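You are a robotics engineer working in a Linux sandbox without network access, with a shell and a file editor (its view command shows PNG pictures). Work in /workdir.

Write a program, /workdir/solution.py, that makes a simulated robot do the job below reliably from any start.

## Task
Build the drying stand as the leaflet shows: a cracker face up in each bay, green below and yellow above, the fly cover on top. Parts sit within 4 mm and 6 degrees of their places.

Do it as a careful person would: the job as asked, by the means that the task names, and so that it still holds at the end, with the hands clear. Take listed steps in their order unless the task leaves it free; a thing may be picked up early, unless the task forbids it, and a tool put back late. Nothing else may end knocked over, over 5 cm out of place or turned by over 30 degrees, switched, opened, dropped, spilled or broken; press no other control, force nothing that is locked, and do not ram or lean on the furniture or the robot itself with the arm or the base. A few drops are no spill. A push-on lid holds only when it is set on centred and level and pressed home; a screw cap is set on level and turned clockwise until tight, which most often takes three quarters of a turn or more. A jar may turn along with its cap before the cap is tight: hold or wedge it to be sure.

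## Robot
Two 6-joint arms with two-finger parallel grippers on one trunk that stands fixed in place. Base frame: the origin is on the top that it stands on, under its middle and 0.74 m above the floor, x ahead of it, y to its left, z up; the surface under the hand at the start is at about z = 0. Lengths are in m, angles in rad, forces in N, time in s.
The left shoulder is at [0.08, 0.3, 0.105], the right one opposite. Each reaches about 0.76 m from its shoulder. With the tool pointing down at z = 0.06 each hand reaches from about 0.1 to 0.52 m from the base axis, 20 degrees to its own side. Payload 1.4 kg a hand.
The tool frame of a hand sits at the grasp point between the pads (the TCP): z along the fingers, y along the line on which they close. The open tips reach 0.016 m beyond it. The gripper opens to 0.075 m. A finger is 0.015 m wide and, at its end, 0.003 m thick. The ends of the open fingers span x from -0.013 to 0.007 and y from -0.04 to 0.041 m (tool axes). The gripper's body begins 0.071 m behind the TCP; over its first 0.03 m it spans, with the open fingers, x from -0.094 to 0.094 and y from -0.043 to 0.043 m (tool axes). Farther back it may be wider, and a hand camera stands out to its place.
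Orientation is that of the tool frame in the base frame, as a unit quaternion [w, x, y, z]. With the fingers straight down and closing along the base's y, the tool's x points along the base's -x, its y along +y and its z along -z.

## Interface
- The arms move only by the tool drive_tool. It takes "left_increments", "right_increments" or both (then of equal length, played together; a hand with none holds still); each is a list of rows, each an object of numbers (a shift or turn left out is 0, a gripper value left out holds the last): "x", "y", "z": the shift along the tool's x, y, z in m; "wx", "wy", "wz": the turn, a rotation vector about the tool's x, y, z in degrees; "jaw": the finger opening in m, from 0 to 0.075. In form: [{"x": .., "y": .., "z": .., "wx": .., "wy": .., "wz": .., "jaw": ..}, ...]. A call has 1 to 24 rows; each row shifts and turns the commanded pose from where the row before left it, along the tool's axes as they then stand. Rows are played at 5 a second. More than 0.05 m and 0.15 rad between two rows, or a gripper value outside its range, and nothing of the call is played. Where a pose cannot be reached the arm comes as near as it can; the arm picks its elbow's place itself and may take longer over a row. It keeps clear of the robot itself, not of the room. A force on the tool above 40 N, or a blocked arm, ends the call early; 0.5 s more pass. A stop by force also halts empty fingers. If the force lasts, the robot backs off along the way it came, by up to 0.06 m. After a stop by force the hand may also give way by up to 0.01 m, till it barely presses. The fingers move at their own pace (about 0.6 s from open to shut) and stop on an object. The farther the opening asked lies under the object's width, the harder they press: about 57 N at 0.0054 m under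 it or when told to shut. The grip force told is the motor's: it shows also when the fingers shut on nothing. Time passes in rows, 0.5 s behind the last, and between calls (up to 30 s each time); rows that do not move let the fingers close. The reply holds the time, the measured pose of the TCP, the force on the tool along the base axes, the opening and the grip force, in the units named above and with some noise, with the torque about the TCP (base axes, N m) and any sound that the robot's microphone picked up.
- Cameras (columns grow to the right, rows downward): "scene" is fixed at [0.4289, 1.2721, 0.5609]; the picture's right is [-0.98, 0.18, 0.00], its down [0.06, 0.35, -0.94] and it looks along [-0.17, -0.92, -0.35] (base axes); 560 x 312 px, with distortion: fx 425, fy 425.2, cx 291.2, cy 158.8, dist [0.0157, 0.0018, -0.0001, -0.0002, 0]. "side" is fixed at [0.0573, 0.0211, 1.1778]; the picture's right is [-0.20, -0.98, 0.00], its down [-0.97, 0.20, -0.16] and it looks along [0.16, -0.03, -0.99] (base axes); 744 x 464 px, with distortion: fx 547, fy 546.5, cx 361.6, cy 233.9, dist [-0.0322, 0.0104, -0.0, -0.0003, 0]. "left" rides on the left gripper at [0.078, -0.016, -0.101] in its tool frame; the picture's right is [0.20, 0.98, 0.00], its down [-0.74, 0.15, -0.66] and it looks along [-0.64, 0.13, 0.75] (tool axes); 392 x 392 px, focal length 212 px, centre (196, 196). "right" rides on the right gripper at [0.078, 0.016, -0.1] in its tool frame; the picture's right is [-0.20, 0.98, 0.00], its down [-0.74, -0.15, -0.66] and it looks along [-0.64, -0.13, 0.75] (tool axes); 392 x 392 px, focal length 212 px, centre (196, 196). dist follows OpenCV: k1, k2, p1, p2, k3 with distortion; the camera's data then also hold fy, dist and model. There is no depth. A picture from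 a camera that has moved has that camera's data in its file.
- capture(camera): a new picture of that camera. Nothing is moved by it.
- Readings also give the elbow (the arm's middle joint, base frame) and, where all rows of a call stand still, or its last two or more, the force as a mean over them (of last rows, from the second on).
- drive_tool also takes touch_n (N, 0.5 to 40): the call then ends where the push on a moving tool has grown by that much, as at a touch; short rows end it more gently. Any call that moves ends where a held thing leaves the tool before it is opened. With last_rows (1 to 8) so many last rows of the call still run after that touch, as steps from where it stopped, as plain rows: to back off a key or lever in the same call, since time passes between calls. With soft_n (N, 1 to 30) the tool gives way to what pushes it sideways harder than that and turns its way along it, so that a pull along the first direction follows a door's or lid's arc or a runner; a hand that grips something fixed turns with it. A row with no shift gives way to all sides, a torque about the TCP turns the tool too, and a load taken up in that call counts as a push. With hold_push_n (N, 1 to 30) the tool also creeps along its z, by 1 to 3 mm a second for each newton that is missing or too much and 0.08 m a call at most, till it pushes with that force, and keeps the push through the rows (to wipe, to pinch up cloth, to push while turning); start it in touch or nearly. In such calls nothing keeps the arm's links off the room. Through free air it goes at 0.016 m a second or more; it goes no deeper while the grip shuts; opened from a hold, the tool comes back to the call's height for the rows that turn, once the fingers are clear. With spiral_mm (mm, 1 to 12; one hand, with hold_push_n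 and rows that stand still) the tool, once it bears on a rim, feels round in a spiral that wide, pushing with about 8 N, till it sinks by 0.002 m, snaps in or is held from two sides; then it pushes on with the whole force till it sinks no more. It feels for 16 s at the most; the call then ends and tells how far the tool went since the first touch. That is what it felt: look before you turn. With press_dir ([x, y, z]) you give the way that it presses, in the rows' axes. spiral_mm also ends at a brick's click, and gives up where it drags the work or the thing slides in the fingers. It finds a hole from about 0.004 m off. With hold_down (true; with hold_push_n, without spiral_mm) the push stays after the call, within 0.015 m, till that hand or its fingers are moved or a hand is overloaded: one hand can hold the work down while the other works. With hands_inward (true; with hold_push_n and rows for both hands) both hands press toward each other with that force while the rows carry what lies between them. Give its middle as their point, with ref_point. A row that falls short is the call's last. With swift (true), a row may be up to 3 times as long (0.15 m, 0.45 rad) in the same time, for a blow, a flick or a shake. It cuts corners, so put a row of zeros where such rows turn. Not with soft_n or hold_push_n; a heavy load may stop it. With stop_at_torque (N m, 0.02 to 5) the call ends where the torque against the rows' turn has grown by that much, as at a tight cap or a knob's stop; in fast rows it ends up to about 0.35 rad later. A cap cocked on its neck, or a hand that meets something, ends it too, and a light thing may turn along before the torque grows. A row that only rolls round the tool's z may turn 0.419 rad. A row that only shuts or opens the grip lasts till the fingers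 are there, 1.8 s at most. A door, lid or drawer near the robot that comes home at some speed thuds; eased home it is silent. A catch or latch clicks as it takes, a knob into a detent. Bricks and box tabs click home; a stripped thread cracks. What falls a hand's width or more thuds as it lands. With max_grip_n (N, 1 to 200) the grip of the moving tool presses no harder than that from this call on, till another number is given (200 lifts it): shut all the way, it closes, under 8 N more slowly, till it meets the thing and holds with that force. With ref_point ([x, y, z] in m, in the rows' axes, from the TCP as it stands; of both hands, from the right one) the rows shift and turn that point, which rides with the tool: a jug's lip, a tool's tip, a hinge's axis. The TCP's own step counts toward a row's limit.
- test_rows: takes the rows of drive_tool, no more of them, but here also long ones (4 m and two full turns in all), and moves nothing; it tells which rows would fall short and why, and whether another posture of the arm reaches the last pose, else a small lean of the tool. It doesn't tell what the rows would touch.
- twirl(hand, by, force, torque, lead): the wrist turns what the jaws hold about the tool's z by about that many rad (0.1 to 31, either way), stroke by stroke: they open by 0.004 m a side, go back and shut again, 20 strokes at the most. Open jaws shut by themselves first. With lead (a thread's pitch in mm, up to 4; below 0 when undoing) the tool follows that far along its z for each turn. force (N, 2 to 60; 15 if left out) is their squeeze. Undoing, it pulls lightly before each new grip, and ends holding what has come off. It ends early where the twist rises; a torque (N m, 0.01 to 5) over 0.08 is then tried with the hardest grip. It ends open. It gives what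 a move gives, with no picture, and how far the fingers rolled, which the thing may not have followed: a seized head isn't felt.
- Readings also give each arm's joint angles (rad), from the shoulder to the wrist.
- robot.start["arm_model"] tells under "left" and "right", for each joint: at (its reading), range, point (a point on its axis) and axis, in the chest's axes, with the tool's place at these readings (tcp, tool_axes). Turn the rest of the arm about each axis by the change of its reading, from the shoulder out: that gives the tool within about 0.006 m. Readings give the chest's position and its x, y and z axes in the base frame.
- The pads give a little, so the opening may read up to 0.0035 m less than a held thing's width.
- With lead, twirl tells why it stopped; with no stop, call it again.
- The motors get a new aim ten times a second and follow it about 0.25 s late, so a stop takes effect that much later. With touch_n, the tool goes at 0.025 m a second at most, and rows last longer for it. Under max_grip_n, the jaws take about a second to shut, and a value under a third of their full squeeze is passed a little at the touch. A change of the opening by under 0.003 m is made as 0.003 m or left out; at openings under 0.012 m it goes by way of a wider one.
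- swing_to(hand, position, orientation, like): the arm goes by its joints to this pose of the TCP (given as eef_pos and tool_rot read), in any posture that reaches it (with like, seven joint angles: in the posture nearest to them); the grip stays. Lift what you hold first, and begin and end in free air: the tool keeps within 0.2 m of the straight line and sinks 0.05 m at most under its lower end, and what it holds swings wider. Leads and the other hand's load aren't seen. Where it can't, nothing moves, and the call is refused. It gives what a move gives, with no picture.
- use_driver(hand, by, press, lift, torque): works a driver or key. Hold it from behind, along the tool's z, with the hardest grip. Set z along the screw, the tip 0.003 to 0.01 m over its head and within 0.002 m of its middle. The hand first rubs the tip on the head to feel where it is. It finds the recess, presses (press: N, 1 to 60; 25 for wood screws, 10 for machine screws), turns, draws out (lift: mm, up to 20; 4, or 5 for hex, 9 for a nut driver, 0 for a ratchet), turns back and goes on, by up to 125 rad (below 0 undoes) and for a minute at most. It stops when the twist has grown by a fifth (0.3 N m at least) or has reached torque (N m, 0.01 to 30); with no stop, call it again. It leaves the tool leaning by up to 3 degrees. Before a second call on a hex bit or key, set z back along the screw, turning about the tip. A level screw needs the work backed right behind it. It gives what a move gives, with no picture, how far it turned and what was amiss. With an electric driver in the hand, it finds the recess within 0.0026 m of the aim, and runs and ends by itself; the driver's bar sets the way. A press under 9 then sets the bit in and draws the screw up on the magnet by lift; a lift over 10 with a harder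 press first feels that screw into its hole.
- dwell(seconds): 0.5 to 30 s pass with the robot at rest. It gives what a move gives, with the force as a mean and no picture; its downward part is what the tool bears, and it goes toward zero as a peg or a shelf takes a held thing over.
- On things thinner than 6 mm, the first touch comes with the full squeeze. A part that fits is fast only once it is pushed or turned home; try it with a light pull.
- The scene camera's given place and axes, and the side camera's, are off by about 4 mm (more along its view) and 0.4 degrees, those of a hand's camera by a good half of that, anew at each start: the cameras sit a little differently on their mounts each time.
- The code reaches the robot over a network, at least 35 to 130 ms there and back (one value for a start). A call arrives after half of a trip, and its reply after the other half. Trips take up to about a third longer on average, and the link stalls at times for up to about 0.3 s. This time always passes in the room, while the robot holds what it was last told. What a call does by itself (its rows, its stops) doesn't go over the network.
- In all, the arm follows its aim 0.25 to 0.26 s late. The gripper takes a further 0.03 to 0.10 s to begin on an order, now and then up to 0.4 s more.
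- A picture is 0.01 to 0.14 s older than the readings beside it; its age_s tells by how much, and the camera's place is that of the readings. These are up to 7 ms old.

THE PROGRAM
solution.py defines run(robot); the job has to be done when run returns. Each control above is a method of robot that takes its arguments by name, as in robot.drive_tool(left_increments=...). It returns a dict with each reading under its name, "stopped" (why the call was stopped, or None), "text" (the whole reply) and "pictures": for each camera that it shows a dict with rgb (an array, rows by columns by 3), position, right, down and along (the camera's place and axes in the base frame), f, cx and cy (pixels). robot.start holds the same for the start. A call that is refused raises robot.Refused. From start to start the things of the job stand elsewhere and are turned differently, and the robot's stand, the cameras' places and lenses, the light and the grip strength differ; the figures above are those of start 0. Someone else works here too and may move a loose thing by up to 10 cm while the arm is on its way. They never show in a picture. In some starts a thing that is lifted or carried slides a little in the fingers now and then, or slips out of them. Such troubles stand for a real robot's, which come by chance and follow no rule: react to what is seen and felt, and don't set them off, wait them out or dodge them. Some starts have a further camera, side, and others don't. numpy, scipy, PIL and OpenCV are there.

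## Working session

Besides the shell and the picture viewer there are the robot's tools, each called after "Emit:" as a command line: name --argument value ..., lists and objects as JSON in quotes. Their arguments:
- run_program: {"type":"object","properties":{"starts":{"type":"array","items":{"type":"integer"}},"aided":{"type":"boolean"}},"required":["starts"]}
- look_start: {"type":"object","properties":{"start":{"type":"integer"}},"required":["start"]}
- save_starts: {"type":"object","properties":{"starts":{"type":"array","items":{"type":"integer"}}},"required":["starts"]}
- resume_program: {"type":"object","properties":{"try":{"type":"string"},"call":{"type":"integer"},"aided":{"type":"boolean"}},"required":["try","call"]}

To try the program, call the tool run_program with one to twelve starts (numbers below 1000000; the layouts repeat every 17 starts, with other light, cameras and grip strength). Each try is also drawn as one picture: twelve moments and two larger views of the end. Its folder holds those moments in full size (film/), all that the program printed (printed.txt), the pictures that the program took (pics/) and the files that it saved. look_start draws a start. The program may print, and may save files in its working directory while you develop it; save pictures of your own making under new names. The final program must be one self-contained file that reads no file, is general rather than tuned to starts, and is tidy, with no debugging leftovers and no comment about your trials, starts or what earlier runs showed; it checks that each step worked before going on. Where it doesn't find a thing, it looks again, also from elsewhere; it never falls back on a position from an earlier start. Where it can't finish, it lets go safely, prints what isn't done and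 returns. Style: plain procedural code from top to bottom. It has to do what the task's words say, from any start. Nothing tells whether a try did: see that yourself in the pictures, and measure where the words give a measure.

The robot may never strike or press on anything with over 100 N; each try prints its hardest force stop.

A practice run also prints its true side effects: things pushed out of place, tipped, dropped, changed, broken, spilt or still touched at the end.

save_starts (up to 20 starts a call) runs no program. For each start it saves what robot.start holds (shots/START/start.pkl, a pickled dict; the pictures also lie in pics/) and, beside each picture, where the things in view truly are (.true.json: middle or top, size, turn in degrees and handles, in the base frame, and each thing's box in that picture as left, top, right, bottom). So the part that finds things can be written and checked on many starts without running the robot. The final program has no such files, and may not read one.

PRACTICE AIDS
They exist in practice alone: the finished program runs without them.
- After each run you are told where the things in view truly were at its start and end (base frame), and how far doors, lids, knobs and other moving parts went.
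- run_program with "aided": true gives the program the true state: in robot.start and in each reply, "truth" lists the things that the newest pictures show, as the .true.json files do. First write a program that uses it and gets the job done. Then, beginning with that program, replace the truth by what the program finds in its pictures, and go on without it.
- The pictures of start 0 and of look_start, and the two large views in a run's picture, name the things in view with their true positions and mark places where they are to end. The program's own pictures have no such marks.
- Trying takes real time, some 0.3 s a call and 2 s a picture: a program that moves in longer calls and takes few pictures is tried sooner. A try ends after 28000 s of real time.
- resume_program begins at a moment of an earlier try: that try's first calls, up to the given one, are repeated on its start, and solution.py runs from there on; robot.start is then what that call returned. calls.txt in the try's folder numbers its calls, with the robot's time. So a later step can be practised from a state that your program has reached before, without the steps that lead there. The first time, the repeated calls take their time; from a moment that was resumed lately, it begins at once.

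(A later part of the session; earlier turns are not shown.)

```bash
    slack = np.array([arms[hand]["slack"], 0, 0, 0, 0, 0])
    return link_frames(true_foot(hand), q + sag(q) + slack + estimate(hand + " joints") + estimate(hand + " play"))


def motor_angles(hand, tool, margin=0.02):
    """The motor angles that truly bring the tool to this pose; None if it is out of reach."""
    q = joint_angles(true_foot(hand), tool)
    if q is None:
        return None
    q = q - estimate(hand + " joints") - estimate(hand + " play")
    q = q - sag(q)
    q[0] -= arms[hand]["slack"]
    return q if min((q - LOWEST).min(), (HIGHEST - q).min()) > margin else None


def pose_and_slope(name):
    """The pose of a part or hand, and how it moves with the filter's state."""
    if name in parts:
        T, slope = pose_and_slope(parts[name]["on"])
        T = T @ parts[name]["anchor"] @ twist(estimate(name))
        slope[:, slots[name]] = adjoint(T)
        return T, slope
    slope = np.zeros((6, len(belief["x"])))
    if name is None:
        return np.eye(4), slope
    frames = true_frames(name, arms[name]["q"])
    slope[:, slots[name + " foot"]] = adjoint(true_foot(name))
    screws = np.array([adjoint(frame)[:, 3 + axis] for frame, axis in zip(frames, AXES)]).T
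    slope[:, slots[name + " joints"]] = slope[:, slots[name + " play"]] = screws
    return frames[-1], slope


def where(name):
    return pose_and_slope(name)[0]


def note_part(name, on, pose, sigma=np.zeros(6)):
    """Records that a part is at this pose (base frame) and moves with `on`: a hand, a part or nothing."""
    parts[name] = dict(kind=name.rstrip(" 0123"), on=on, anchor=inverse(where(on)) @ pose, missed=0)
    believe(name, sigma)


def family(name):
    """The part or hand, and all that rides on it."""
    return [name] + [member for child in parts if parts[child]["on"] == name for member in family(child)]


def balls_of(hand, q, jaw):
    """The balls (x, y, z, radius) that cover an arm: its links, its fingers, and last its camera."""
    frames = true_frames(hand, q)
    finger = FINGER_BALLS + [0, jaw / 2, 0, 0]
    groups = [(frames[link], balls) for link, balls in ARM_BALLS.items()]
    groups.append((frames[-1], np.concatenate([finger, finger * [1, -1, 1, 1], PALM_BALLS[hand]])))
    return np.concatenate([np.column_stack([moved(T, balls[:, :3]), balls[:, 3]]) for T, balls in groups]), frames[-1]
E
cat > src/b_vision.py <<'E'


# ---------------------------------------------------------------------------------- seeing

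def develop(picture):
    """A picture's light values, and a map for each colour of how well the pixels agree with it."""
    rgb = picture["rgb"].astype(np.float32)
    soft = cv2.GaussianBlur(rgb, (0, 0), 0.8) + 4
    u, v = np.log(soft[..., 0] / soft[..., 1]), np.log(soft[..., 2] / soft[..., 1])
    grey = (np.hypot(u, v) < 0.25) & (soft[..., 1] > 45)
    if grey.sum() > 1000:
        u, v = u - np.median(u[grey]), v - np.median(v[grey])
    hue, saturation = np.degrees(np.arctan2(v, u)), np.hypot(u, v)
    maps = np.zeros((HOLE + 1,) + u.shape, np.float32)
    for colour, (first, last, weakest, strongest) in HUES.items():
        maps[colour] = (ramp(hue, first - 4, first + 4) * ramp(hue, last + 4, last - 4)
                        * ramp(saturation, 0.6 * weakest, 1.3 * weakest)
                        * ramp(saturation, 1.2 * strongest, 0.9 * strongest))
    maps[WHITE] = maps[PALE] = 5 * np.log(soft.min(2))
    maps[HOLE] = -2.5 * np.log(soft.sum(2))
    return dict(light=cv2.GaussianBlur(255 * (rgb / 255) ** 1.8, (0, 0), 0.6), maps=maps, f=picture["f"],
                centre=np.array([picture["cx"], picture["cy"]]) - 0.5)


def pixels(view, points):
    """Where points in the camera's frame show in the picture."""
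    return points[..., :2] / np.maximum(points[..., 2:], 1e-3) * view["f"] + view["centre"]


def inside(view, px, border=4):
    return (np.abs(px - view["centre"]) < view["centre"] - border).all(-1)


def rays(view, px):
    directions = np.column_stack([(px - view["centre"]) / view["f"], np.ones(len(px))])
    return directions / norm(directions)[:, None]


def sample(image, px):
    px = px.astype(np.float32)
    return cv2.remap(image, px[..., 0], px[..., 1], cv2.INTER_LINEAR, borderMode=cv2.BORDER_REPLICATE)


def agreement(view, colours, px):
    """For each row of pixels, how well they agree with that row's colour."""
    values = np.zeros(px.shape[:-1], np.float32)
    for colour in np.unique(colours):
        values[colours == colour] = sample(view["maps"][colour], px[colours == colour])
    return values


def first_hits(camera, directions, names):
    """Casts rays from the camera; gives the number, colour and distance of the first piece that each meets."""
    count = len(directions)
    piece_hit, colour_hit, depth, number = np.zeros(count, int), np.full(count, PLAIN), np.full(count, 9.0), 0
    for name in names:
        M = inverse(where(name)) @ camera
        eye, along = M[:3, 3], directions @ M[:3, :3].T
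        for piece in SHAPES[parts[name]["kind"]]:
            number += 1
            to_middle, faces = piece["middle"] - eye, piece["faces"]
            miss = to_middle @ to_middle - np.maximum(along @ to_middle, 0) ** 2
            near = np.flatnonzero(miss < piece["half"] @ piece["half"])
            if len(near):
                slant = along[near] @ faces[:, :3].T + 1e-12
                cross = -(faces[:, :3] @ eye + faces[:, 3]) / slant
                enter, leave = np.where(slant < 0, cross, -9).max(1), np.where(slant > 0, cross, 9).min(1)
                hit = (0 < enter) & (enter < leave) & (enter < depth[near])
                piece_hit[near[hit]], colour_hit[near[hit]], depth[near[hit]] = number, piece["colour"], enter[hit]
    return piece_hit, colour_hit, depth


def robot_depth(camera, directions, balls):
    """How far each ray from the camera gets before it meets the robot."""
    centres, radii = moved(inverse(camera), balls[:, :3]), 1.2 * balls[:, 3] + 1.5 * MM
    ahead = (centres[:, Z] > 0) & (norm(centres) > radii + 0.015)
    centres, radii = centres[ahead].astype(np.float32), radii[ahead].astype(np.float32)
    along = directions.astype(np.float32) @ centres.T
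    return np.where((centres ** 2).sum(1) - along ** 2 < radii ** 2, along - radii, 9).min(1, initial=9)


def robot_balls():
    return np.concatenate([balls_of(hand, arms[hand]["q"], arms[hand]["jaw"])[0] for hand in HANDS])


def in_sight():
    """The parts that may show in a picture."""
    return [name for name in parts if parts[name]["kind"] not in ("camera", "table", "wall", "unexplored")]


def outlines(view, names):
    """Points along the visible outlines of the named parts, as the belief has them."""
    camera, shown, rows, number = where(view["camera"]), in_sight(), [np.zeros((0, 12))], 0
    for name in shown:
        M = inverse(camera) @ where(name)
        eye = inverse(M)[:, 3]
        for piece in SHAPES[parts[name]["kind"]]:
            number += 1
            if name not in names:
                continue
            edges = piece["edges"]
            edges = edges[(edges[:, 6:10] @ eye > 0) != (edges[:, 10:] @ eye > 0)]
            seen = moved(M, edges[:, :3])
            px = pixels(view, seen)
            along = pixels(view, moved(M, edges[:, :3] + edges[:, 3:6])) - px
            length = norm(along) + 1e-9
            normal = along[:, ::-1] * [1, -1] / length[:, None]
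            inward = pixels(view, seen + 0.02 * (moved(M, piece["middle"]) - seen)) - px
            normal *= -np.sign((normal * inward).sum(1))[:, None]
            tags = np.full((len(edges), 3), (names.index(name), number, piece["colour"]))
            block = np.column_stack([edges[:, :3], px, normal, np.minimum(length, 4) / 4, norm(seen), tags])
            rows.append(block[(seen[:, Z] > 0.02) & inside(view, px) & (norm(seen) < 0.7)])
    rows = np.concatenate(rows)
    px, normal, (part, piece, colour) = rows[:, 3:5], rows[:, 5:7], rows[:, 9:].astype(int).T
    directions = rays(view, np.concatenate([px - 0.7 * normal, px + 0.7 * normal, px + 3 * normal]))
    pieces, colours, _ = (a.reshape(3, -1) for a in first_hits(camera, directions, shown))
    clear = robot_depth(camera, directions, robot_balls()).reshape(3, -1) > rows[:, 8] + 10 * MM
    keep = (pieces[0] == piece) & (colours[1:] != colour).all(0) & clear.all(0)
    edges = dict(point=rows[:, :3], px=px, normal=normal, weight=rows[:, 7], part=part, inner=colour, outer=colours[1])
    return {key: value[keep] for key, value in edges.items()}


def match(view, edges, reach):
    """Seeks each outline point's edge across the outline; gives its offset in pixels and how sure it is."""
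    steps = np.arange(-np.ceil(reach.max()) - 3, np.ceil(reach.max()) + 3.1, 0.5)
    line = edges["px"][:, None] + steps[:, None] * edges["normal"][:, None]
    light = sample(view["light"], line)
    inner, outer = agreement(view, edges["inner"], line), agreement(view, edges["outer"], line)
    outer[edges["outer"] >= WHITE] = 0
    ends = np.maximum(inner[:, 2:-10], inner[:, 3:-9]) - inner[:, 10:-2]
    begins = np.maximum(outer[:, 10:-2], outer[:, 9:-3]) - outer[:, 2:-10]
    fitting = np.clip(np.maximum(ends, 0.7 * begins), 0, 1)
    step = norm(light[:, 7:-5] - light[:, 5:-7])
    contrast = step / (light[:, 6:-6].mean(2) + 12)
    fitting[:, 1:-1] *= (step[:, 1:-1] >= step[:, :-2]) & (step[:, 1:-1] > step[:, 2:])
    away = steps[6:-6] / reach[:, None]
    score = fitting * np.sqrt(np.minimum(contrast, 0.4)) * np.exp(-0.5 * away ** 2) * (np.abs(away) <= 1)
    i, j = np.arange(len(score)), score[:, 1:-1].argmax(1) + 1
    before, peak, after = step[i, j - 1], step[i, j], step[i, j + 1]
    offset = steps[6 + j] + 0.25 * np.clip((before - after) / np.minimum(before - 2 * peak + after, -1e-9), -1, 1)
    return offset + 0.15, fitting[i, j] * ramp(contrast[i, j], 0.04, 0.2) * (score[i, j] > 0)


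def common_shift(view, edges, chosen, reach):
    """The shift in the picture that best lays the chosen outline points on their colours."""
    steps = np.arange(-reach, reach + 0.1, 2)
    shifts = np.stack(np.meshgrid(steps, steps), -1).reshape(-1, 2)
    chosen = chosen[::1 + len(chosen) // 400]
    px, normal, colour = edges["px"][chosen, None] + shifts, edges["normal"][chosen, None], edges["inner"][chosen]
    score = sum(edges["weight"][chosen] @ np.clip(agreement(view, colour, px - gap * normal)
                                                  - agreement(view, colour, px + gap * normal), -0.3, 1)
                for gap in (1.5, 4))
    return shifts[(score * (1 - 0.2 * norm(shifts) / reach)).argmax()]


def project_edges(view, edges, names):
    """The outline points' pixels now, and how they move across the outline with the filter's state."""
    camera, camera_slope = pose_and_slope(view["camera"])
    px, slope = np.zeros_like(edges["px"]), np.zeros((len(edges["px"]), len(belief["x"])))
    for index in np.unique(edges["part"]):
        own = edges["part"] == index
        T, part_slope = pose_and_slope(names[index])
        points, normal = moved(T, edges["point"][own]), edges["normal"][own]
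        seen = moved(inverse(camera), points)
        across = np.column_stack([normal, -(normal * seen[:, :2]).sum(1) / seen[:, Z]]) * view["f"] / seen[:, 2:]
        across = across @ camera[:3, :3].T
        px[own] = pixels(view, seen)
        slope[own] = np.column_stack([across, np.cross(points, across)]) @ (part_slope - camera_slope)
    return px, slope


def fit(view, names):
    """Updates the belief from one picture; gives for each part its length of outline and the share that matched."""
    before, P = belief["x"].copy(), belief["P"]
    reach_limit, verdict = 32.0, {}
    for stage in range(7):
        edges = outlines(view, names)
        if edges["weight"].sum() < 5:
            belief["x"] = before
            return {}
        px, slope = project_edges(view, edges, names)
        used = np.flatnonzero(np.abs(slope).max(0) > 1e-9)
        slope, prior = slope[:, used], P[np.ix_(used, used)]
        reach = np.clip(3 * np.sqrt(((slope @ prior) * slope).sum(1)), 2.5, reach_limit)
        vague = np.flatnonzero(reach > 12) if stage == 0 else []
        if len(vague) > 20:
            reach_limit = 24.0
            offset, sure = np.zeros(len(px)), np.zeros(len(px))
            offset[vague] = edges["normal"][vague] @ common_shift(view, edges, vague, reach.max())
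            sure[vague] = 1
        else:
            reach_limit = min(reach.max(), 16)
            offset, sure = match(view, edges, np.minimum(reach, 16))
        target = px + offset[:, None] * edges["normal"]
        last = reach_limit <= 2.5 and stage > 0
        for _ in range(3):
            px, slope = project_edges(view, edges, names)
            error, slope = ((target - px) * edges["normal"]).sum(1), slope[:, used]
            scale = 0.25 * np.minimum(reach, reach_limit)
            weight = sure * edges["weight"] / (1 + (error / scale) ** 2) / (1.0 + scale ** 2)
            information = slope.T @ (weight[:, None] * slope)
            pull = slope.T @ (weight * error) + information @ (belief["x"] - before)[used]
            gain = P[:, used] @ np.linalg.inv(np.eye(len(used)) + information @ prior)
            belief["x"] = before + gain @ pull
        if last:
            break
        reach_limit = max(2.5, 0.55 * reach_limit)
    P = P - gain @ information @ P[used]
    belief["P"] = (P + P.T) / 2
    matched = edges["weight"] * (sure > 0.3) * (np.abs(error) < 1.3)
    for index in np.unique(edges["part"]):
        length = edges["weight"][edges["part"] == index].sum()
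        verdict[names[index]] = (length, matched[edges["part"] == index].sum() / length)
    return verdict


def absorb(view, names):
    """Learns from one picture, leaving out parts that are not where they were thought; gives those that are."""
    now = dict(arms)
    arms.update(view["arms"])
    for hand in HANDS:
        if session["played", hand] is not arms[hand]["q"]:
            believe(hand + " play", np.array([0.06, 0.04, 0.04, 0.06, 0.09, 0.07]) * DEG)
            session["played", hand] = arms[hand]["q"]
    before = dict(x=belief["x"].copy(), P=belief["P"].copy())
    verdict = fit(view, names)
    absent = [name for name, (length, share) in verdict.items() if share < 0.45]
    for name in absent:
        parts[name]["missed"] += verdict[name][0] > 10
    if absent:
        belief.update(before)
        verdict = fit(view, [name for name in names if name not in absent])
    present = [name for name, (length, share) in verdict.items() if length > 10 and share >= 0.45]
    for name in present:
        parts[name]["missed"] = 0
    view["pose"] = where(view["camera"])
    view["balls"] = robot_balls()
    arms.update(now)
    return present


def seen_at(views, colours, points):
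    """The mean agreement of the points (rows by columns by 3) with the colours, and in how many views they show."""
    total, count = np.zeros(points.shape[:2], np.float32), np.zeros(points.shape[:2], np.float32)
    for view in views:
        side = np.arange(0, 2 * view["centre"][0] + 2, 4)
        grid = np.stack(np.meshgrid(side, side), -1)
        free = robot_depth(view["pose"], rays(view, grid.reshape(-1, 2)), view["balls"]) > 1
        free = cv2.erode(free.reshape(grid.shape[:2]).astype(np.float32), np.ones((3, 3)))
        seen = moved(inverse(view["pose"]), points)
        px = pixels(view, seen)
        steep = ramp((view["pose"][Z, 3] - points[..., Z]) / norm(seen), 0.3, 0.75)
        weight = sample(free, px / 4) * inside(view, px, 2) * (seen[..., Z] > 0.03) * steep
        values = sum(view["maps"][colour] for colour in colours)
        if colours == [WHITE]:
            values = values - np.median(values[:len(values) // 2])
        total += weight * sample(values, px)
        count += weight
    return total / np.maximum(count, 1e-3), count


def rectangle(x, y, count=12):
    """Points and outward directions around a rectangle with these half sizes (mm)."""
    long_sides = [(x * s, y * side, 0, side) for s in np.linspace(-0.9, 0.9, count) for side in (-1, 1)]
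    return long_sides + [(x * side, y * s, side, 0) for s in np.linspace(-0.6, 0.6, 6) for side in (-1, 1)]


def circle(radius):
    return [(radius * np.cos(a), radius * np.sin(a), np.cos(a), np.sin(a)) for a in np.arange(16) * np.pi / 8]


def negative(outline):
    return [(x, y, -nx, -ny) for x, y, nx, ny in outline]


# How a thing looks from above: the height of its outline (mm), the turns to try (degrees), and outlines with
# the colours that they enclose.
PLANS = {
    "base": (28, range(0, 180, 4), [([WOOD, BAMBOO, PURPLE, RED], rectangle(146, 58)), ([WOOD], rectangle(146, 58))]),
    "holder": (18, range(0, 180, 4), [([WOOD, BAMBOO], rectangle(110, 18))]),
    "purple": (12, range(0, 180, 4), [([PURPLE, BAMBOO], rectangle(146, 46)), ([PURPLE], rectangle(146, 38))]),
    "red": (12, range(0, 180, 4), [([RED, BAMBOO], rectangle(146, 46)), ([RED], rectangle(146, 38))]),
    "cover": (24, range(0, 180, 4), [([WHITE], rectangle(112, 46))]),
    "green": (9, [0], [([GREEN], circle(26) + negative(circle(10))), ([PURPLE], circle(10))]),
    "yellow": (9, [0], [([YELLOW], circle(26) + negative(circle(10))), ([PURPLE], circle(10))]),
    "leaflet": (45, [0], [([RED], [(24, y + 10 * side, 0, side) for y in (-25, -177) for side in (-1, 1)]
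                          + [(24, y + 10 * side, 0, side) for y in (-25, -177) for side in (-1, 1)])]),
}


def candidates(plan, views, floor=0.0, count=4):
    """The likeliest poses of a thing that stands at the height `floor`, with their scores from 0 to 1."""
    height, turns, features = plan
    cell, gap, pad = 4 * MM, 7 * MM, 50
    xs, ys = np.arange(-0.05, 0.72, cell), np.arange(-0.85, 0.68, cell)
    points = np.stack(np.meshgrid(xs, ys, [floor + height * MM], indexing="ij"), -1)[:, :, 0]
    maps = []
    for colours, _ in features:
        values, views_of_it = seen_at(views, colours, points)
        maps.append(np.pad(np.where(views_of_it > 0.05, values, np.nan), pad, constant_values=np.nan))
    best, best_turn = np.zeros(points.shape[:2], np.float32), np.zeros(points.shape[:2])
    for angle in np.array(turns) * DEG:
        score, R = np.zeros_like(best), turn(Z, angle)[:2, :2]
        for values, (_, outline) in zip(maps, features):
            for x, y, *outward in outline:
                (i, j), (k, m) = [pad + np.rint(R @ (np.array([x, y]) * MM + side * gap * np.array(outward)) / cell)
                                  .astype(int) for side in (-1, 1)]
                step = values[i:i + len(xs), j:j + len(ys)] - values[k:k + len(xs), m:m + len(ys)]
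                score += np.fmin(np.fmax(step, 0), 1) / (len(outline) * len(features))
        best_turn[score > best] = angle
        best = np.maximum(best, score)
    best, found = cv2.GaussianBlur(best, (0, 0), 0.7), []
    for _ in range(count):
        i, j = np.unravel_index(best.argmax(), best.shape)
        found.append((best[i, j], shift(xs[i], ys[j], floor) @ turn(Z, best_turn[i, j])))
        best[norm(points[..., :2] - points[i, j, :2]) < 0.04] = 0
    return found


def find_clutter(views):
    """Points that fill the tall pink, green and blue things beside the work."""
    xs, ys = np.arange(0.1, 0.72, 0.01), np.arange(0.0, 0.8, 0.01)
    filled, found = np.ones((len(xs), len(ys)), bool), [np.array([[9.0, 9.0, 9.0]])]
    for z in np.arange(0.015, 0.13, 0.0125):
        points = np.stack(np.meshgrid(xs, ys, [z], indexing="ij"), -1)[:, :, 0]
        values, count = seen_at(views, [GREEN, PURPLE, BLUE], points)
        filled &= (values > 0.65) & (count > 0.3)
        if z > 0.025:
            solid_enough = cv2.morphologyEx(filled.astype(np.uint8), cv2.MORPH_OPEN, np.ones((3, 3))) > 0
            found += [points[solid_enough], points[solid_enough] + [0, 0, 0.0125]]
    return np.concatenate(found)
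E
cat > src/c_motion.py <<'E'


# ---------------------------------------------------------------------------------- planning

def part_balls(name):
    """Small balls along the edges of a part, in its own frame."""
    points = np.concatenate([piece["edges"][:, :3] for piece in SHAPES[parts[name]["kind"]]])
    _, first = np.unique(np.floor(points / (9 * MM)), axis=0, return_index=True)
    return np.column_stack([points[first], np.full(len(first), 1 * MM)])


def surroundings(hand, ignore=(), other_arm=True):
    """All that the arm must keep clear of, and what it carries, ready for `gaps`."""
    held = [name for name in family(hand)[1:] if parts[name]["kind"] != "camera"]
    placed = [(where(name), piece) for name in parts if name not in held and name not in ignore
              for piece in SHAPES[parts[name]["kind"]] if piece["colour"] != HOLE]
    into = np.array([inverse(T @ shift(*piece["middle"]))[:3] for T, piece in placed])
    rounding = np.array([piece["rounding"] for _, piece in placed])
    half = np.array([piece["half"] for _, piece in placed]) - np.outer(rounding, (1, 1, 0))
    load = [np.column_stack([moved(inverse(where(hand)) @ where(name), balls[:, :3]), balls[:, 3]])
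            for name in held if name not in ignore for balls in [part_balls(name)]]
    other = arms[OTHER[hand]]
    return dict(into=into.transpose(2, 1, 0).reshape(4, -1), half=half.T, rounding=rounding,
                load=np.concatenate(load + [np.zeros((0, 4))]),
                other=balls_of(OTHER[hand], other["q"] if other_arm else RESTING, other["jaw"])[0])


def gaps(hand, q, jaw, around):
    """The distances from the arm and its load to each thing around."""
    balls, tool = balls_of(hand, q, jaw)
    balls = np.concatenate([balls, np.column_stack([moved(tool, around["load"][:, :3]), around["load"][:, 3]])])
    centres, radii = balls[:, :3], balls[:, 3:]
    local = (centres @ around["into"][:3] + around["into"][3]).reshape(len(balls), 3, -1)
    dx, dy, dz = (np.abs(local) - around["half"]).transpose(1, 0, 2)
    across = np.sqrt(np.maximum(dx, 0) ** 2 + np.maximum(dy, 0) ** 2) - around["rounding"]
    to_things = np.sqrt(np.maximum(across, 0) ** 2 + np.maximum(dz, 0) ** 2) - radii
    to_other = cdist(centres, around["other"][:, :3]) - radii - around["other"][:, 3]
    to_itself = cdist(centres[ALL_LINKS:], centres[:LONG_LINKS]) - radii[ALL_LINKS:] - radii[:LONG_LINKS, 0]
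    to_clutter = session["clutter"].query(centres, distance_upper_bound=0.1)[0] - radii[:, 0] - 8 * MM
    return np.concatenate([to_things.min(0), [to_other.min() - 0.015, to_itself.min(), min(to_clutter.min(), 1)]])


def sweep(a, b):
    """About how far the hand and its load travel between two sets of joint angles."""
    return norm((a - b) * [0.45, 0.4, 0.35, 0.25, 0.2, 0.15])


def route(hand, goal):
    """Joint angles to pass through so that the arm reaches the goal untouched; None if no way is found."""
    start, jaw, around = arms[hand]["q"], arms[hand]["jaw"], surroundings(hand)
    ends = [(q, gaps(hand, q, jaw, around)) for q in (start, goal)]

    def free(a, b):
        count = int(sweep(a, b) / 0.012) + 2
        for s in session["random"].permutation(count) / (count - 1):
            q = a + s * (b - a)
            need = np.min([np.minimum(0.018, gap - 1.5 * MM + 0.1 * sweep(q, end)) for end, gap in ends], axis=0)
            if (gaps(hand, q, jaw, around) < need).any():
                return False
        return True

    if free(start, goal):
        return [goal]
    share = session["random"].uniform(-0.1, 1.1, (400, 1))
    vias = start + share * (goal - start) + session["random"].normal(size=(400, 6)) * (
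        np.linspace(0.05, 0.9, 400)[:, None] * [0.6, 0.7, 0.8, 0.7, 0.5, 0.7])
    vias = np.clip(vias, LOWEST + 0.06, HIGHEST - 0.06)
    from_start, to_goal = [], []
    for via in sorted(vias, key=lambda q: sweep(start, q) + sweep(q, goal)):
        if gaps(hand, via, jaw, around).min() < 0.018:
            continue
        onward, backward = free(via, goal), free(start, via)
        if onward and backward:
            return [via, goal]
        pairs = [(via, q) for q in to_goal if backward] + [(q, via) for q in from_start if onward]
        for a, b in sorted(pairs, key=lambda pair: sweep(*pair))[:2]:
            if free(a, b):
                return [a, b, goal]
        from_start += [via] * backward
        to_goal += [via] * onward
    return None


def viewpoints(hand, target, distance, elevation, azimuth=None, subject=()):
    """Joint angles from which the hand's camera has a clear view of the target, the best first."""
    random, mount, options = session["random"], inverse(where(hand + " camera")) @ where(hand), []
    for wide in np.linspace(0.2, 1.6, 1200):
        off = random.normal(size=3) * wide
        up, far = elevation + 15 * DEG * off[0], distance * np.exp(0.2 * abs(off[1]) - 0.05)
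        side = random.uniform(-np.pi, np.pi) if azimuth is None else azimuth + 35 * DEG * off[2]
        aim = shift(*target) @ turn(Z, side) @ turn(Y, -np.pi / 2 - up) @ shift(z=-far)
        camera = aim @ turn(Z, random.uniform(-np.pi, np.pi)) @ turn(X, -19 * DEG)
        q = motor_angles(hand, camera @ mount, 0.08)
        if q is not None:
            cost = off[0] ** 2 + off[1] ** 2 + (azimuth is not None) * off[2] ** 2 + 1.5 * sweep(q, arms[hand]["q"])
            options.append((cost, q, camera))
    around, blockers = surroundings(hand), [name for name in in_sight() if name not in subject]
    for _, q, camera in sorted(options, key=lambda option: option[0]):
        if gaps(hand, q, arms[hand]["jaw"], around).min() > 0.02:
            seen = moved(inverse(camera), np.array([target]))
            sight = seen / norm(seen)
            depth = min(first_hits(camera, sight, blockers)[2][0], robot_depth(camera, sight, around["other"])[0])
            if depth > norm(seen[0]) - 0.025:
                yield q


# ---------------------------------------------------------------------------------- moving

def take_readings(reply):
    for hand in HANDS:
        w, *axis = reply[hand + "_tool_rot"]
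        rotation = 2 * np.arctan2(norm(axis), w) * np.array(axis) / norm(axis)
        note_tool(hand, twist([*reply[hand + "_eef_pos"], *rotation]))
        arms[hand].update(jaw=reply[hand + "_gripper_width"], force=np.array(reply[hand + "_ft_force"]))


def note_tool(hand, tool):
    """Records the tool pose as the motors read it. Readings that barely differ count as the same posture."""
    q, arm = joint_angles(FOOT[hand], tool), dict(arms[hand])
    arm["slack"] = np.clip(arm["slack"] - (q[0] - arm["q"][0]), -BACKLASH, BACKLASH)
    arm["posture"] += sweep(q, arm["q"]) > 4 * MM
    arms[hand] = dict(arm, q=q, tool=tool)


def drive(hand, stations, stride=0.04, jaw=None, **options):
    """Drives the motors through the joint angles, from the pose that they read; False if the arm was stopped."""
    q, tools = arms[hand]["q"], [arms[hand]["tool"]]
    for station in stations:
        count = int(max(sweep(q, station) / stride, np.abs(station - q).sum() / 0.4)) + 1
        while True:
            leg = [link_frames(FOOT[hand], q + (station - q) * (i + 1) / count)[-1] for i in range(count)]
            steps = np.array([untwist(inverse(a) @ b) for a, b in zip(tools[-1:] + leg, leg)])
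            if norm(steps[:, :3]).max() < stride and norm(steps[:, 3:]).max() < 3.4 * stride:
                break
            count += 1
        q, tools = station, tools + leg
    rows = [dict(zip(("x", "y", "z", "wx", "wy", "wz"), map(float, untwist(inverse(a) @ b) / [1, 1, 1, DEG, DEG, DEG])))
            for a, b in zip(tools, tools[1:])] + [{}]
    if jaw is not None:
        rows[0]["jaw"] = float(jaw)
    for first in range(0, len(rows), 24):
        reply = session["robot"].drive_tool(**{hand + "_increments": rows[first:first + 24]}, **options)
        take_readings(reply)
        if reply["stopped"]:
            print(f"The {hand} arm was stopped: {reply['stopped']}")
            return False
    return True


def travel(hand, goal, stride=0.04):
    """Moves the arm to the joint angles through free air."""
    way = route(hand, goal)
    return way is not None and all(drive(hand, [q], stride) for q in way)


def capture(hand):
    picture = session["robot"].capture(camera=hand)["pictures"][hand]
    note_tool(hand, camera_pose(picture) @ inverse(parts[hand + " camera"]["anchor"]))
    return dict(develop(picture), camera=hand + " camera", arms=dict(arms))


def camera_pose(picture):
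    left, _, right = np.linalg.svd(np.column_stack([picture["right"], picture["down"], picture["along"]]))
    T = shift(*picture["position"])
    T[:3, :3] = left @ right
    return T


def go_to_view(hand, target, distance, elevation, azimuth=None, subject=()):
    """Moves a hand's camera to where it sees the target; the angles are in degrees."""
    side = None if azimuth is None else azimuth * DEG
    for _, q in zip(range(4), viewpoints(hand, target, distance, elevation * DEG, side, subject)):
        if travel(hand, q):
            return True
    return False


def begin(robot):
    """Sets up the belief from the first readings."""
    for store in (belief, slots, parts, arms, session):
        store.clear()
    belief.update(x=np.zeros(0), P=np.zeros((0, 0)))
    session.update(robot=robot, random=np.random.default_rng(0), clutter=cKDTree([[9, 9, 9]]))
    for hand in HANDS:
        arms[hand] = dict(q=np.zeros(6), slack=0.0, posture=0)
        session["posture", hand] = None
        believe(hand + " foot", np.array([8 * MM, 3 * MM, 2 * MM, 0.2 * DEG, 0.25 * DEG, 0]),
                [0, 0, -2.2 * MM, 0, -1 * DEG, 0])
        believe(hand + " joints", np.array([0.4, 0.35, 0.5, 2.2, 1.4, 3]) * DEG, np.array([0, 0.1, 0.5, 0, 0, 0]) * DEG)
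        believe(hand + " play", np.zeros(6))
    take_readings(robot.start)
    for hand in HANDS:
        mount = inverse(arms[hand]["tool"]) @ camera_pose(robot.start["pictures"][hand])
        parts[hand + " camera"] = dict(kind="camera", on=hand, anchor=mount)
        believe(hand + " camera", spread(1.8, 3, 0.2, 0.2))
    note_part("table", None, shift())
    note_part("trunk", None, shift())
    note_part("unexplored", None, shift())
    note_part("wall 0", None, shift(0.51) @ turn(Y, 20 * DEG))
    note_part("wall 1", None, shift(y=-0.44) @ turn(Z, -np.pi / 2))
E
python3 - <<'E'
s=open('/workdir/src/b_vision.py').read()
s=s.replace('''session["played", hand] is not arms[hand]["q"]''','''session["posture", hand] != arms[hand]["posture"]''').replace('''session["played", hand] = arms[hand]["q"]''','''session["posture", hand] = arms[hand]["posture"]''')
open('/workdir/src/b_vision.py','w').write(s)
E
cat > e4.py <<'E'


import pickle,time
SURVEY = {
    "left": [((0.42, 0.33), 0.38, 75, 180), ((0.42, 0.45), 0.38, 60, -110), ((0.4, 0.3), 0.38, 60, 120), ((0.17, 0.2), 0.36, 80, 60),
             ((0.33, 0.08), 0.36, 80, 120), ((0.33, 0.0), 0.36, 55, 110), ((0.4, 0.1), 0.36, 65, 180), ((0.15, 0.03), 0.36, 70, 0)],
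    "right": [((0.35, -0.55), 0.42, 62, 110), ((0.37, -0.33), 0.38, 75, 180), ((0.17, -0.15), 0.36, 80, -60),
              ((0.33, -0.12), 0.36, 80, -120), ((0.33, 0.0), 0.36, 55, -110), ((0.42, -0.08), 0.36, 65, 180), ((0.25, 0.0), 0.36, 70, -20)],
}
def run(robot):
    t0=time.time(); begin(robot); truth=list(robot.start['truth']); pics=[]
    cap=robot.capture
    class R:
        drive_tool=staticmethod(robot.drive_tool)
        @staticmethod
        def capture(camera):
            r=cap(camera=camera); truth.extend(r['truth']); pics.append(r['pictures'][camera]); return r
    session['robot']=R
    for hand in HANDS:
        T=arms[hand]['tool']; z=T[2,3]
        st=[joint_angles(FOOT[hand], shift(z=(0.2-z)*s)@T@turn(Y,-25*DEG*s)) for s in (0.25,0.5,0.75,1)]
        print(hand,np.round(st[-1],2))
        drive(hand,st); drive(hand,[arms[hand]['q']],jaw=0.004); print(travel(hand,RESTING))
    views=[]
    for hand in HANDS:
        for (x,y),d,el,az in SURVEY[hand]:
            t=time.process_time(); ok=go_to_view(hand,(x,y,0.02),d,el,az,['unexplored']); t=time.process_time()-t
            if ok: views.append(capture(hand))
            c=where(hand+' camera')[:3,3]; v=c-[x,y,0.02]
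            print(hand,ok,round(t,1),np.round(c,2),round(norm(v),2),round(np.arcsin(v[2]/norm(v))/DEG),round(np.arctan2(v[1],v[0])/DEG),np.round(arms[hand]['q'],1))
        travel(hand,RESTING)
    pickle.dump(dict(start=robot.start,views=[dict(pic=p,camera=v['camera'],arms=v['arms']) for p,v in zip(pics,views)],truth=truth),open('survey.pkl','wb'))
    print('real',time.time()-t0)
E
cat src/a_model.py src/b_vision.py src/c_motion.py e4.py > solution.py; python3 -c "import solution; print(len(solution.FINGER_BALLS))"; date
```

```text
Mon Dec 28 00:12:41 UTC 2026
48
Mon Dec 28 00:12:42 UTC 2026
```

Emit:
run_program --starts '[3]' --aided true

```text
start 3: the program ran to its end; ended at 7 s after 4 calls; force stops 0; side effects: none; picture: runs/005_start3/film.png
truly, at the start (base frame, m): drying stand base middle [0.333, -0.149, 0.014], turned -94.0 degrees; bamboo post middle [0.192, -0.081, 0.069], turned -82.0 degrees; bamboo post middle [0.2, -0.135, 0.069], turned -82.0 degrees; bamboo post middle [0.208, -0.19, 0.069], turned -82.0 degrees; bamboo post middle [0.215, -0.244, 0.069], turned -82.0 degrees; purple net frame middle [0.346, -0.369, 0.008], turned 1.0 degrees; small green cracker middle [0.082, 0.158, 0.006], turned -120.0 degrees; small green cracker middle [0.364, 0.2, 0.014], turned 163.0 degrees; small green cracker middle [0.518, 0.207, 0.012], turned -73.0 degrees; red net frame middle [0.396, -0.541, 0.008], turned 165.0 degrees; small yellow cracker middle [0.277, 0.057, 0.014], turned -104.0 degrees; small yellow cracker middle [0.11, -0.014, 0.006], turned -84.0 degrees; small yellow cracker middle [0.487, 0.053, 0.014], turned -107.0 degrees; white fly cover middle [0.478, -0.14, 0.026], turned -90.0 degrees;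 pink cracker sleeve middle [0.411, 0.293, 0.063], turned -90.0 degrees; green cracker sleeve middle [0.411, 0.375, 0.063], turned -90.0 degrees
truly, at the end (base frame, m): drying stand base middle [0.333, -0.149, 0.014], turned -94.0 degrees; bamboo post middle [0.192, -0.081, 0.069], turned -82.0 degrees; bamboo post middle [0.2, -0.135, 0.069], turned -82.0 degrees; bamboo post middle [0.208, -0.19, 0.069], turned -82.0 degrees; bamboo post middle [0.215, -0.244, 0.069], turned -82.0 degrees; purple net frame middle [0.346, -0.369, 0.008], turned 1.0 degrees; small green cracker middle [0.082, 0.158, 0.006], turned -120.0 degrees; small green cracker middle [0.364, 0.2, 0.014], turned 163.0 degrees; small green cracker middle [0.518, 0.207, 0.012], turned -73.0 degrees; red net frame middle [0.396, -0.541, 0.008], turned 165.0 degrees; small yellow cracker middle [0.277, 0.057, 0.014], turned -104.0 degrees; small yellow cracker middle [0.11, -0.014, 0.006], turned -84.0 degrees; small yellow cracker middle [0.487, 0.053, 0.014], turned -107.0 degrees; white fly cover middle [0.478, -0.14, 0.026], turned -90.0 degrees; pink cracker sleeve middle [0.411, 0.293, 0.063], turned -90.0 degrees; green cracker sleeve middle [0.411, 0.375, 0.063], turned -90.0 degrees
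left [-0.01  0.07  1.46  1.19 -0.   -0.01]
False
right [ 0.01  0.09  1.44  1.21 -0.    0.01]
False
left False 0.1 [0.28 0.28 0.26] 0.28 59 -160 [-0.   0.1  1.5  1.2 -0.  -0. ]
left False 0.1 [0.28 0.28 0.26] 0.32 48 -129 [-0.   0.1  1.5  1.2 -0.  -0. ]
left False 0.1 [0.28 0.28 0.26] 0.27 64 -170 [-0.   0.1  1.5  1.2 -0.  -0. ]
left False 0.1 [0.28 0.28 0.26] 0.28 60 35 [-0.   0.1  1.5  1.2 -0.  -0. ]
left False 0.1 [0.28 0.28 0.26] 0.32 49 103 [-0.   0.1  1.5  1.2 -0.  -0. ]
left False 0.2 [0.28 0.28 0.26] 0.37 40 100 [-0.   0.1  1.5  1.2 -0.  -0. ]
left False 0.1 [0.28 0.28 0.26] 0.32 48 123 [-0.   0.1  1.5  1.2 -0.  -0. ]
left False 0.1 [0.28 0.28 0.26] 0.37 40 62 [-0.   0.1  1.5  1.2 -0.  -0. ]
right False 0.1 [ 0.28 -0.28  0.26] 0.37 41 104 [ 0.   0.1  1.4  1.2 -0.   0. ]
right False 0.1 [ 0.28 -0.28  0.26] 0.26 68 151 [ 0.   0.1  1.4  1.2 -0.   0. ]
right False 0.1 [ 0.28 -0.28  0.26] 0.3 54 -49 [ 0.   0.1  1.4  1.2 -0.   0. ]
right False 0.1 [ 0.28 -0.28  0.26] 0.29 55 -106 [ 0.   0.1  1.4  1.2 -0.   0. ]
right False 0.2 [ 0.28 -0.28  0.26] 0.37 40 -99 [ 0.   0.1  1.4  1.2 -0.   0. ]
right False 0.1 [ 0.28 -0.28  0.26] 0.34 45 -124 [ 0.   0.1  1.4  1.2 -0.   0. ]
right False 0.1 [ 0.28 -0.28  0.26] 0.37 41 -83 [ 0.   0.1  1.4  1.2 -0.   0. ]
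real 5.63841986656189
```

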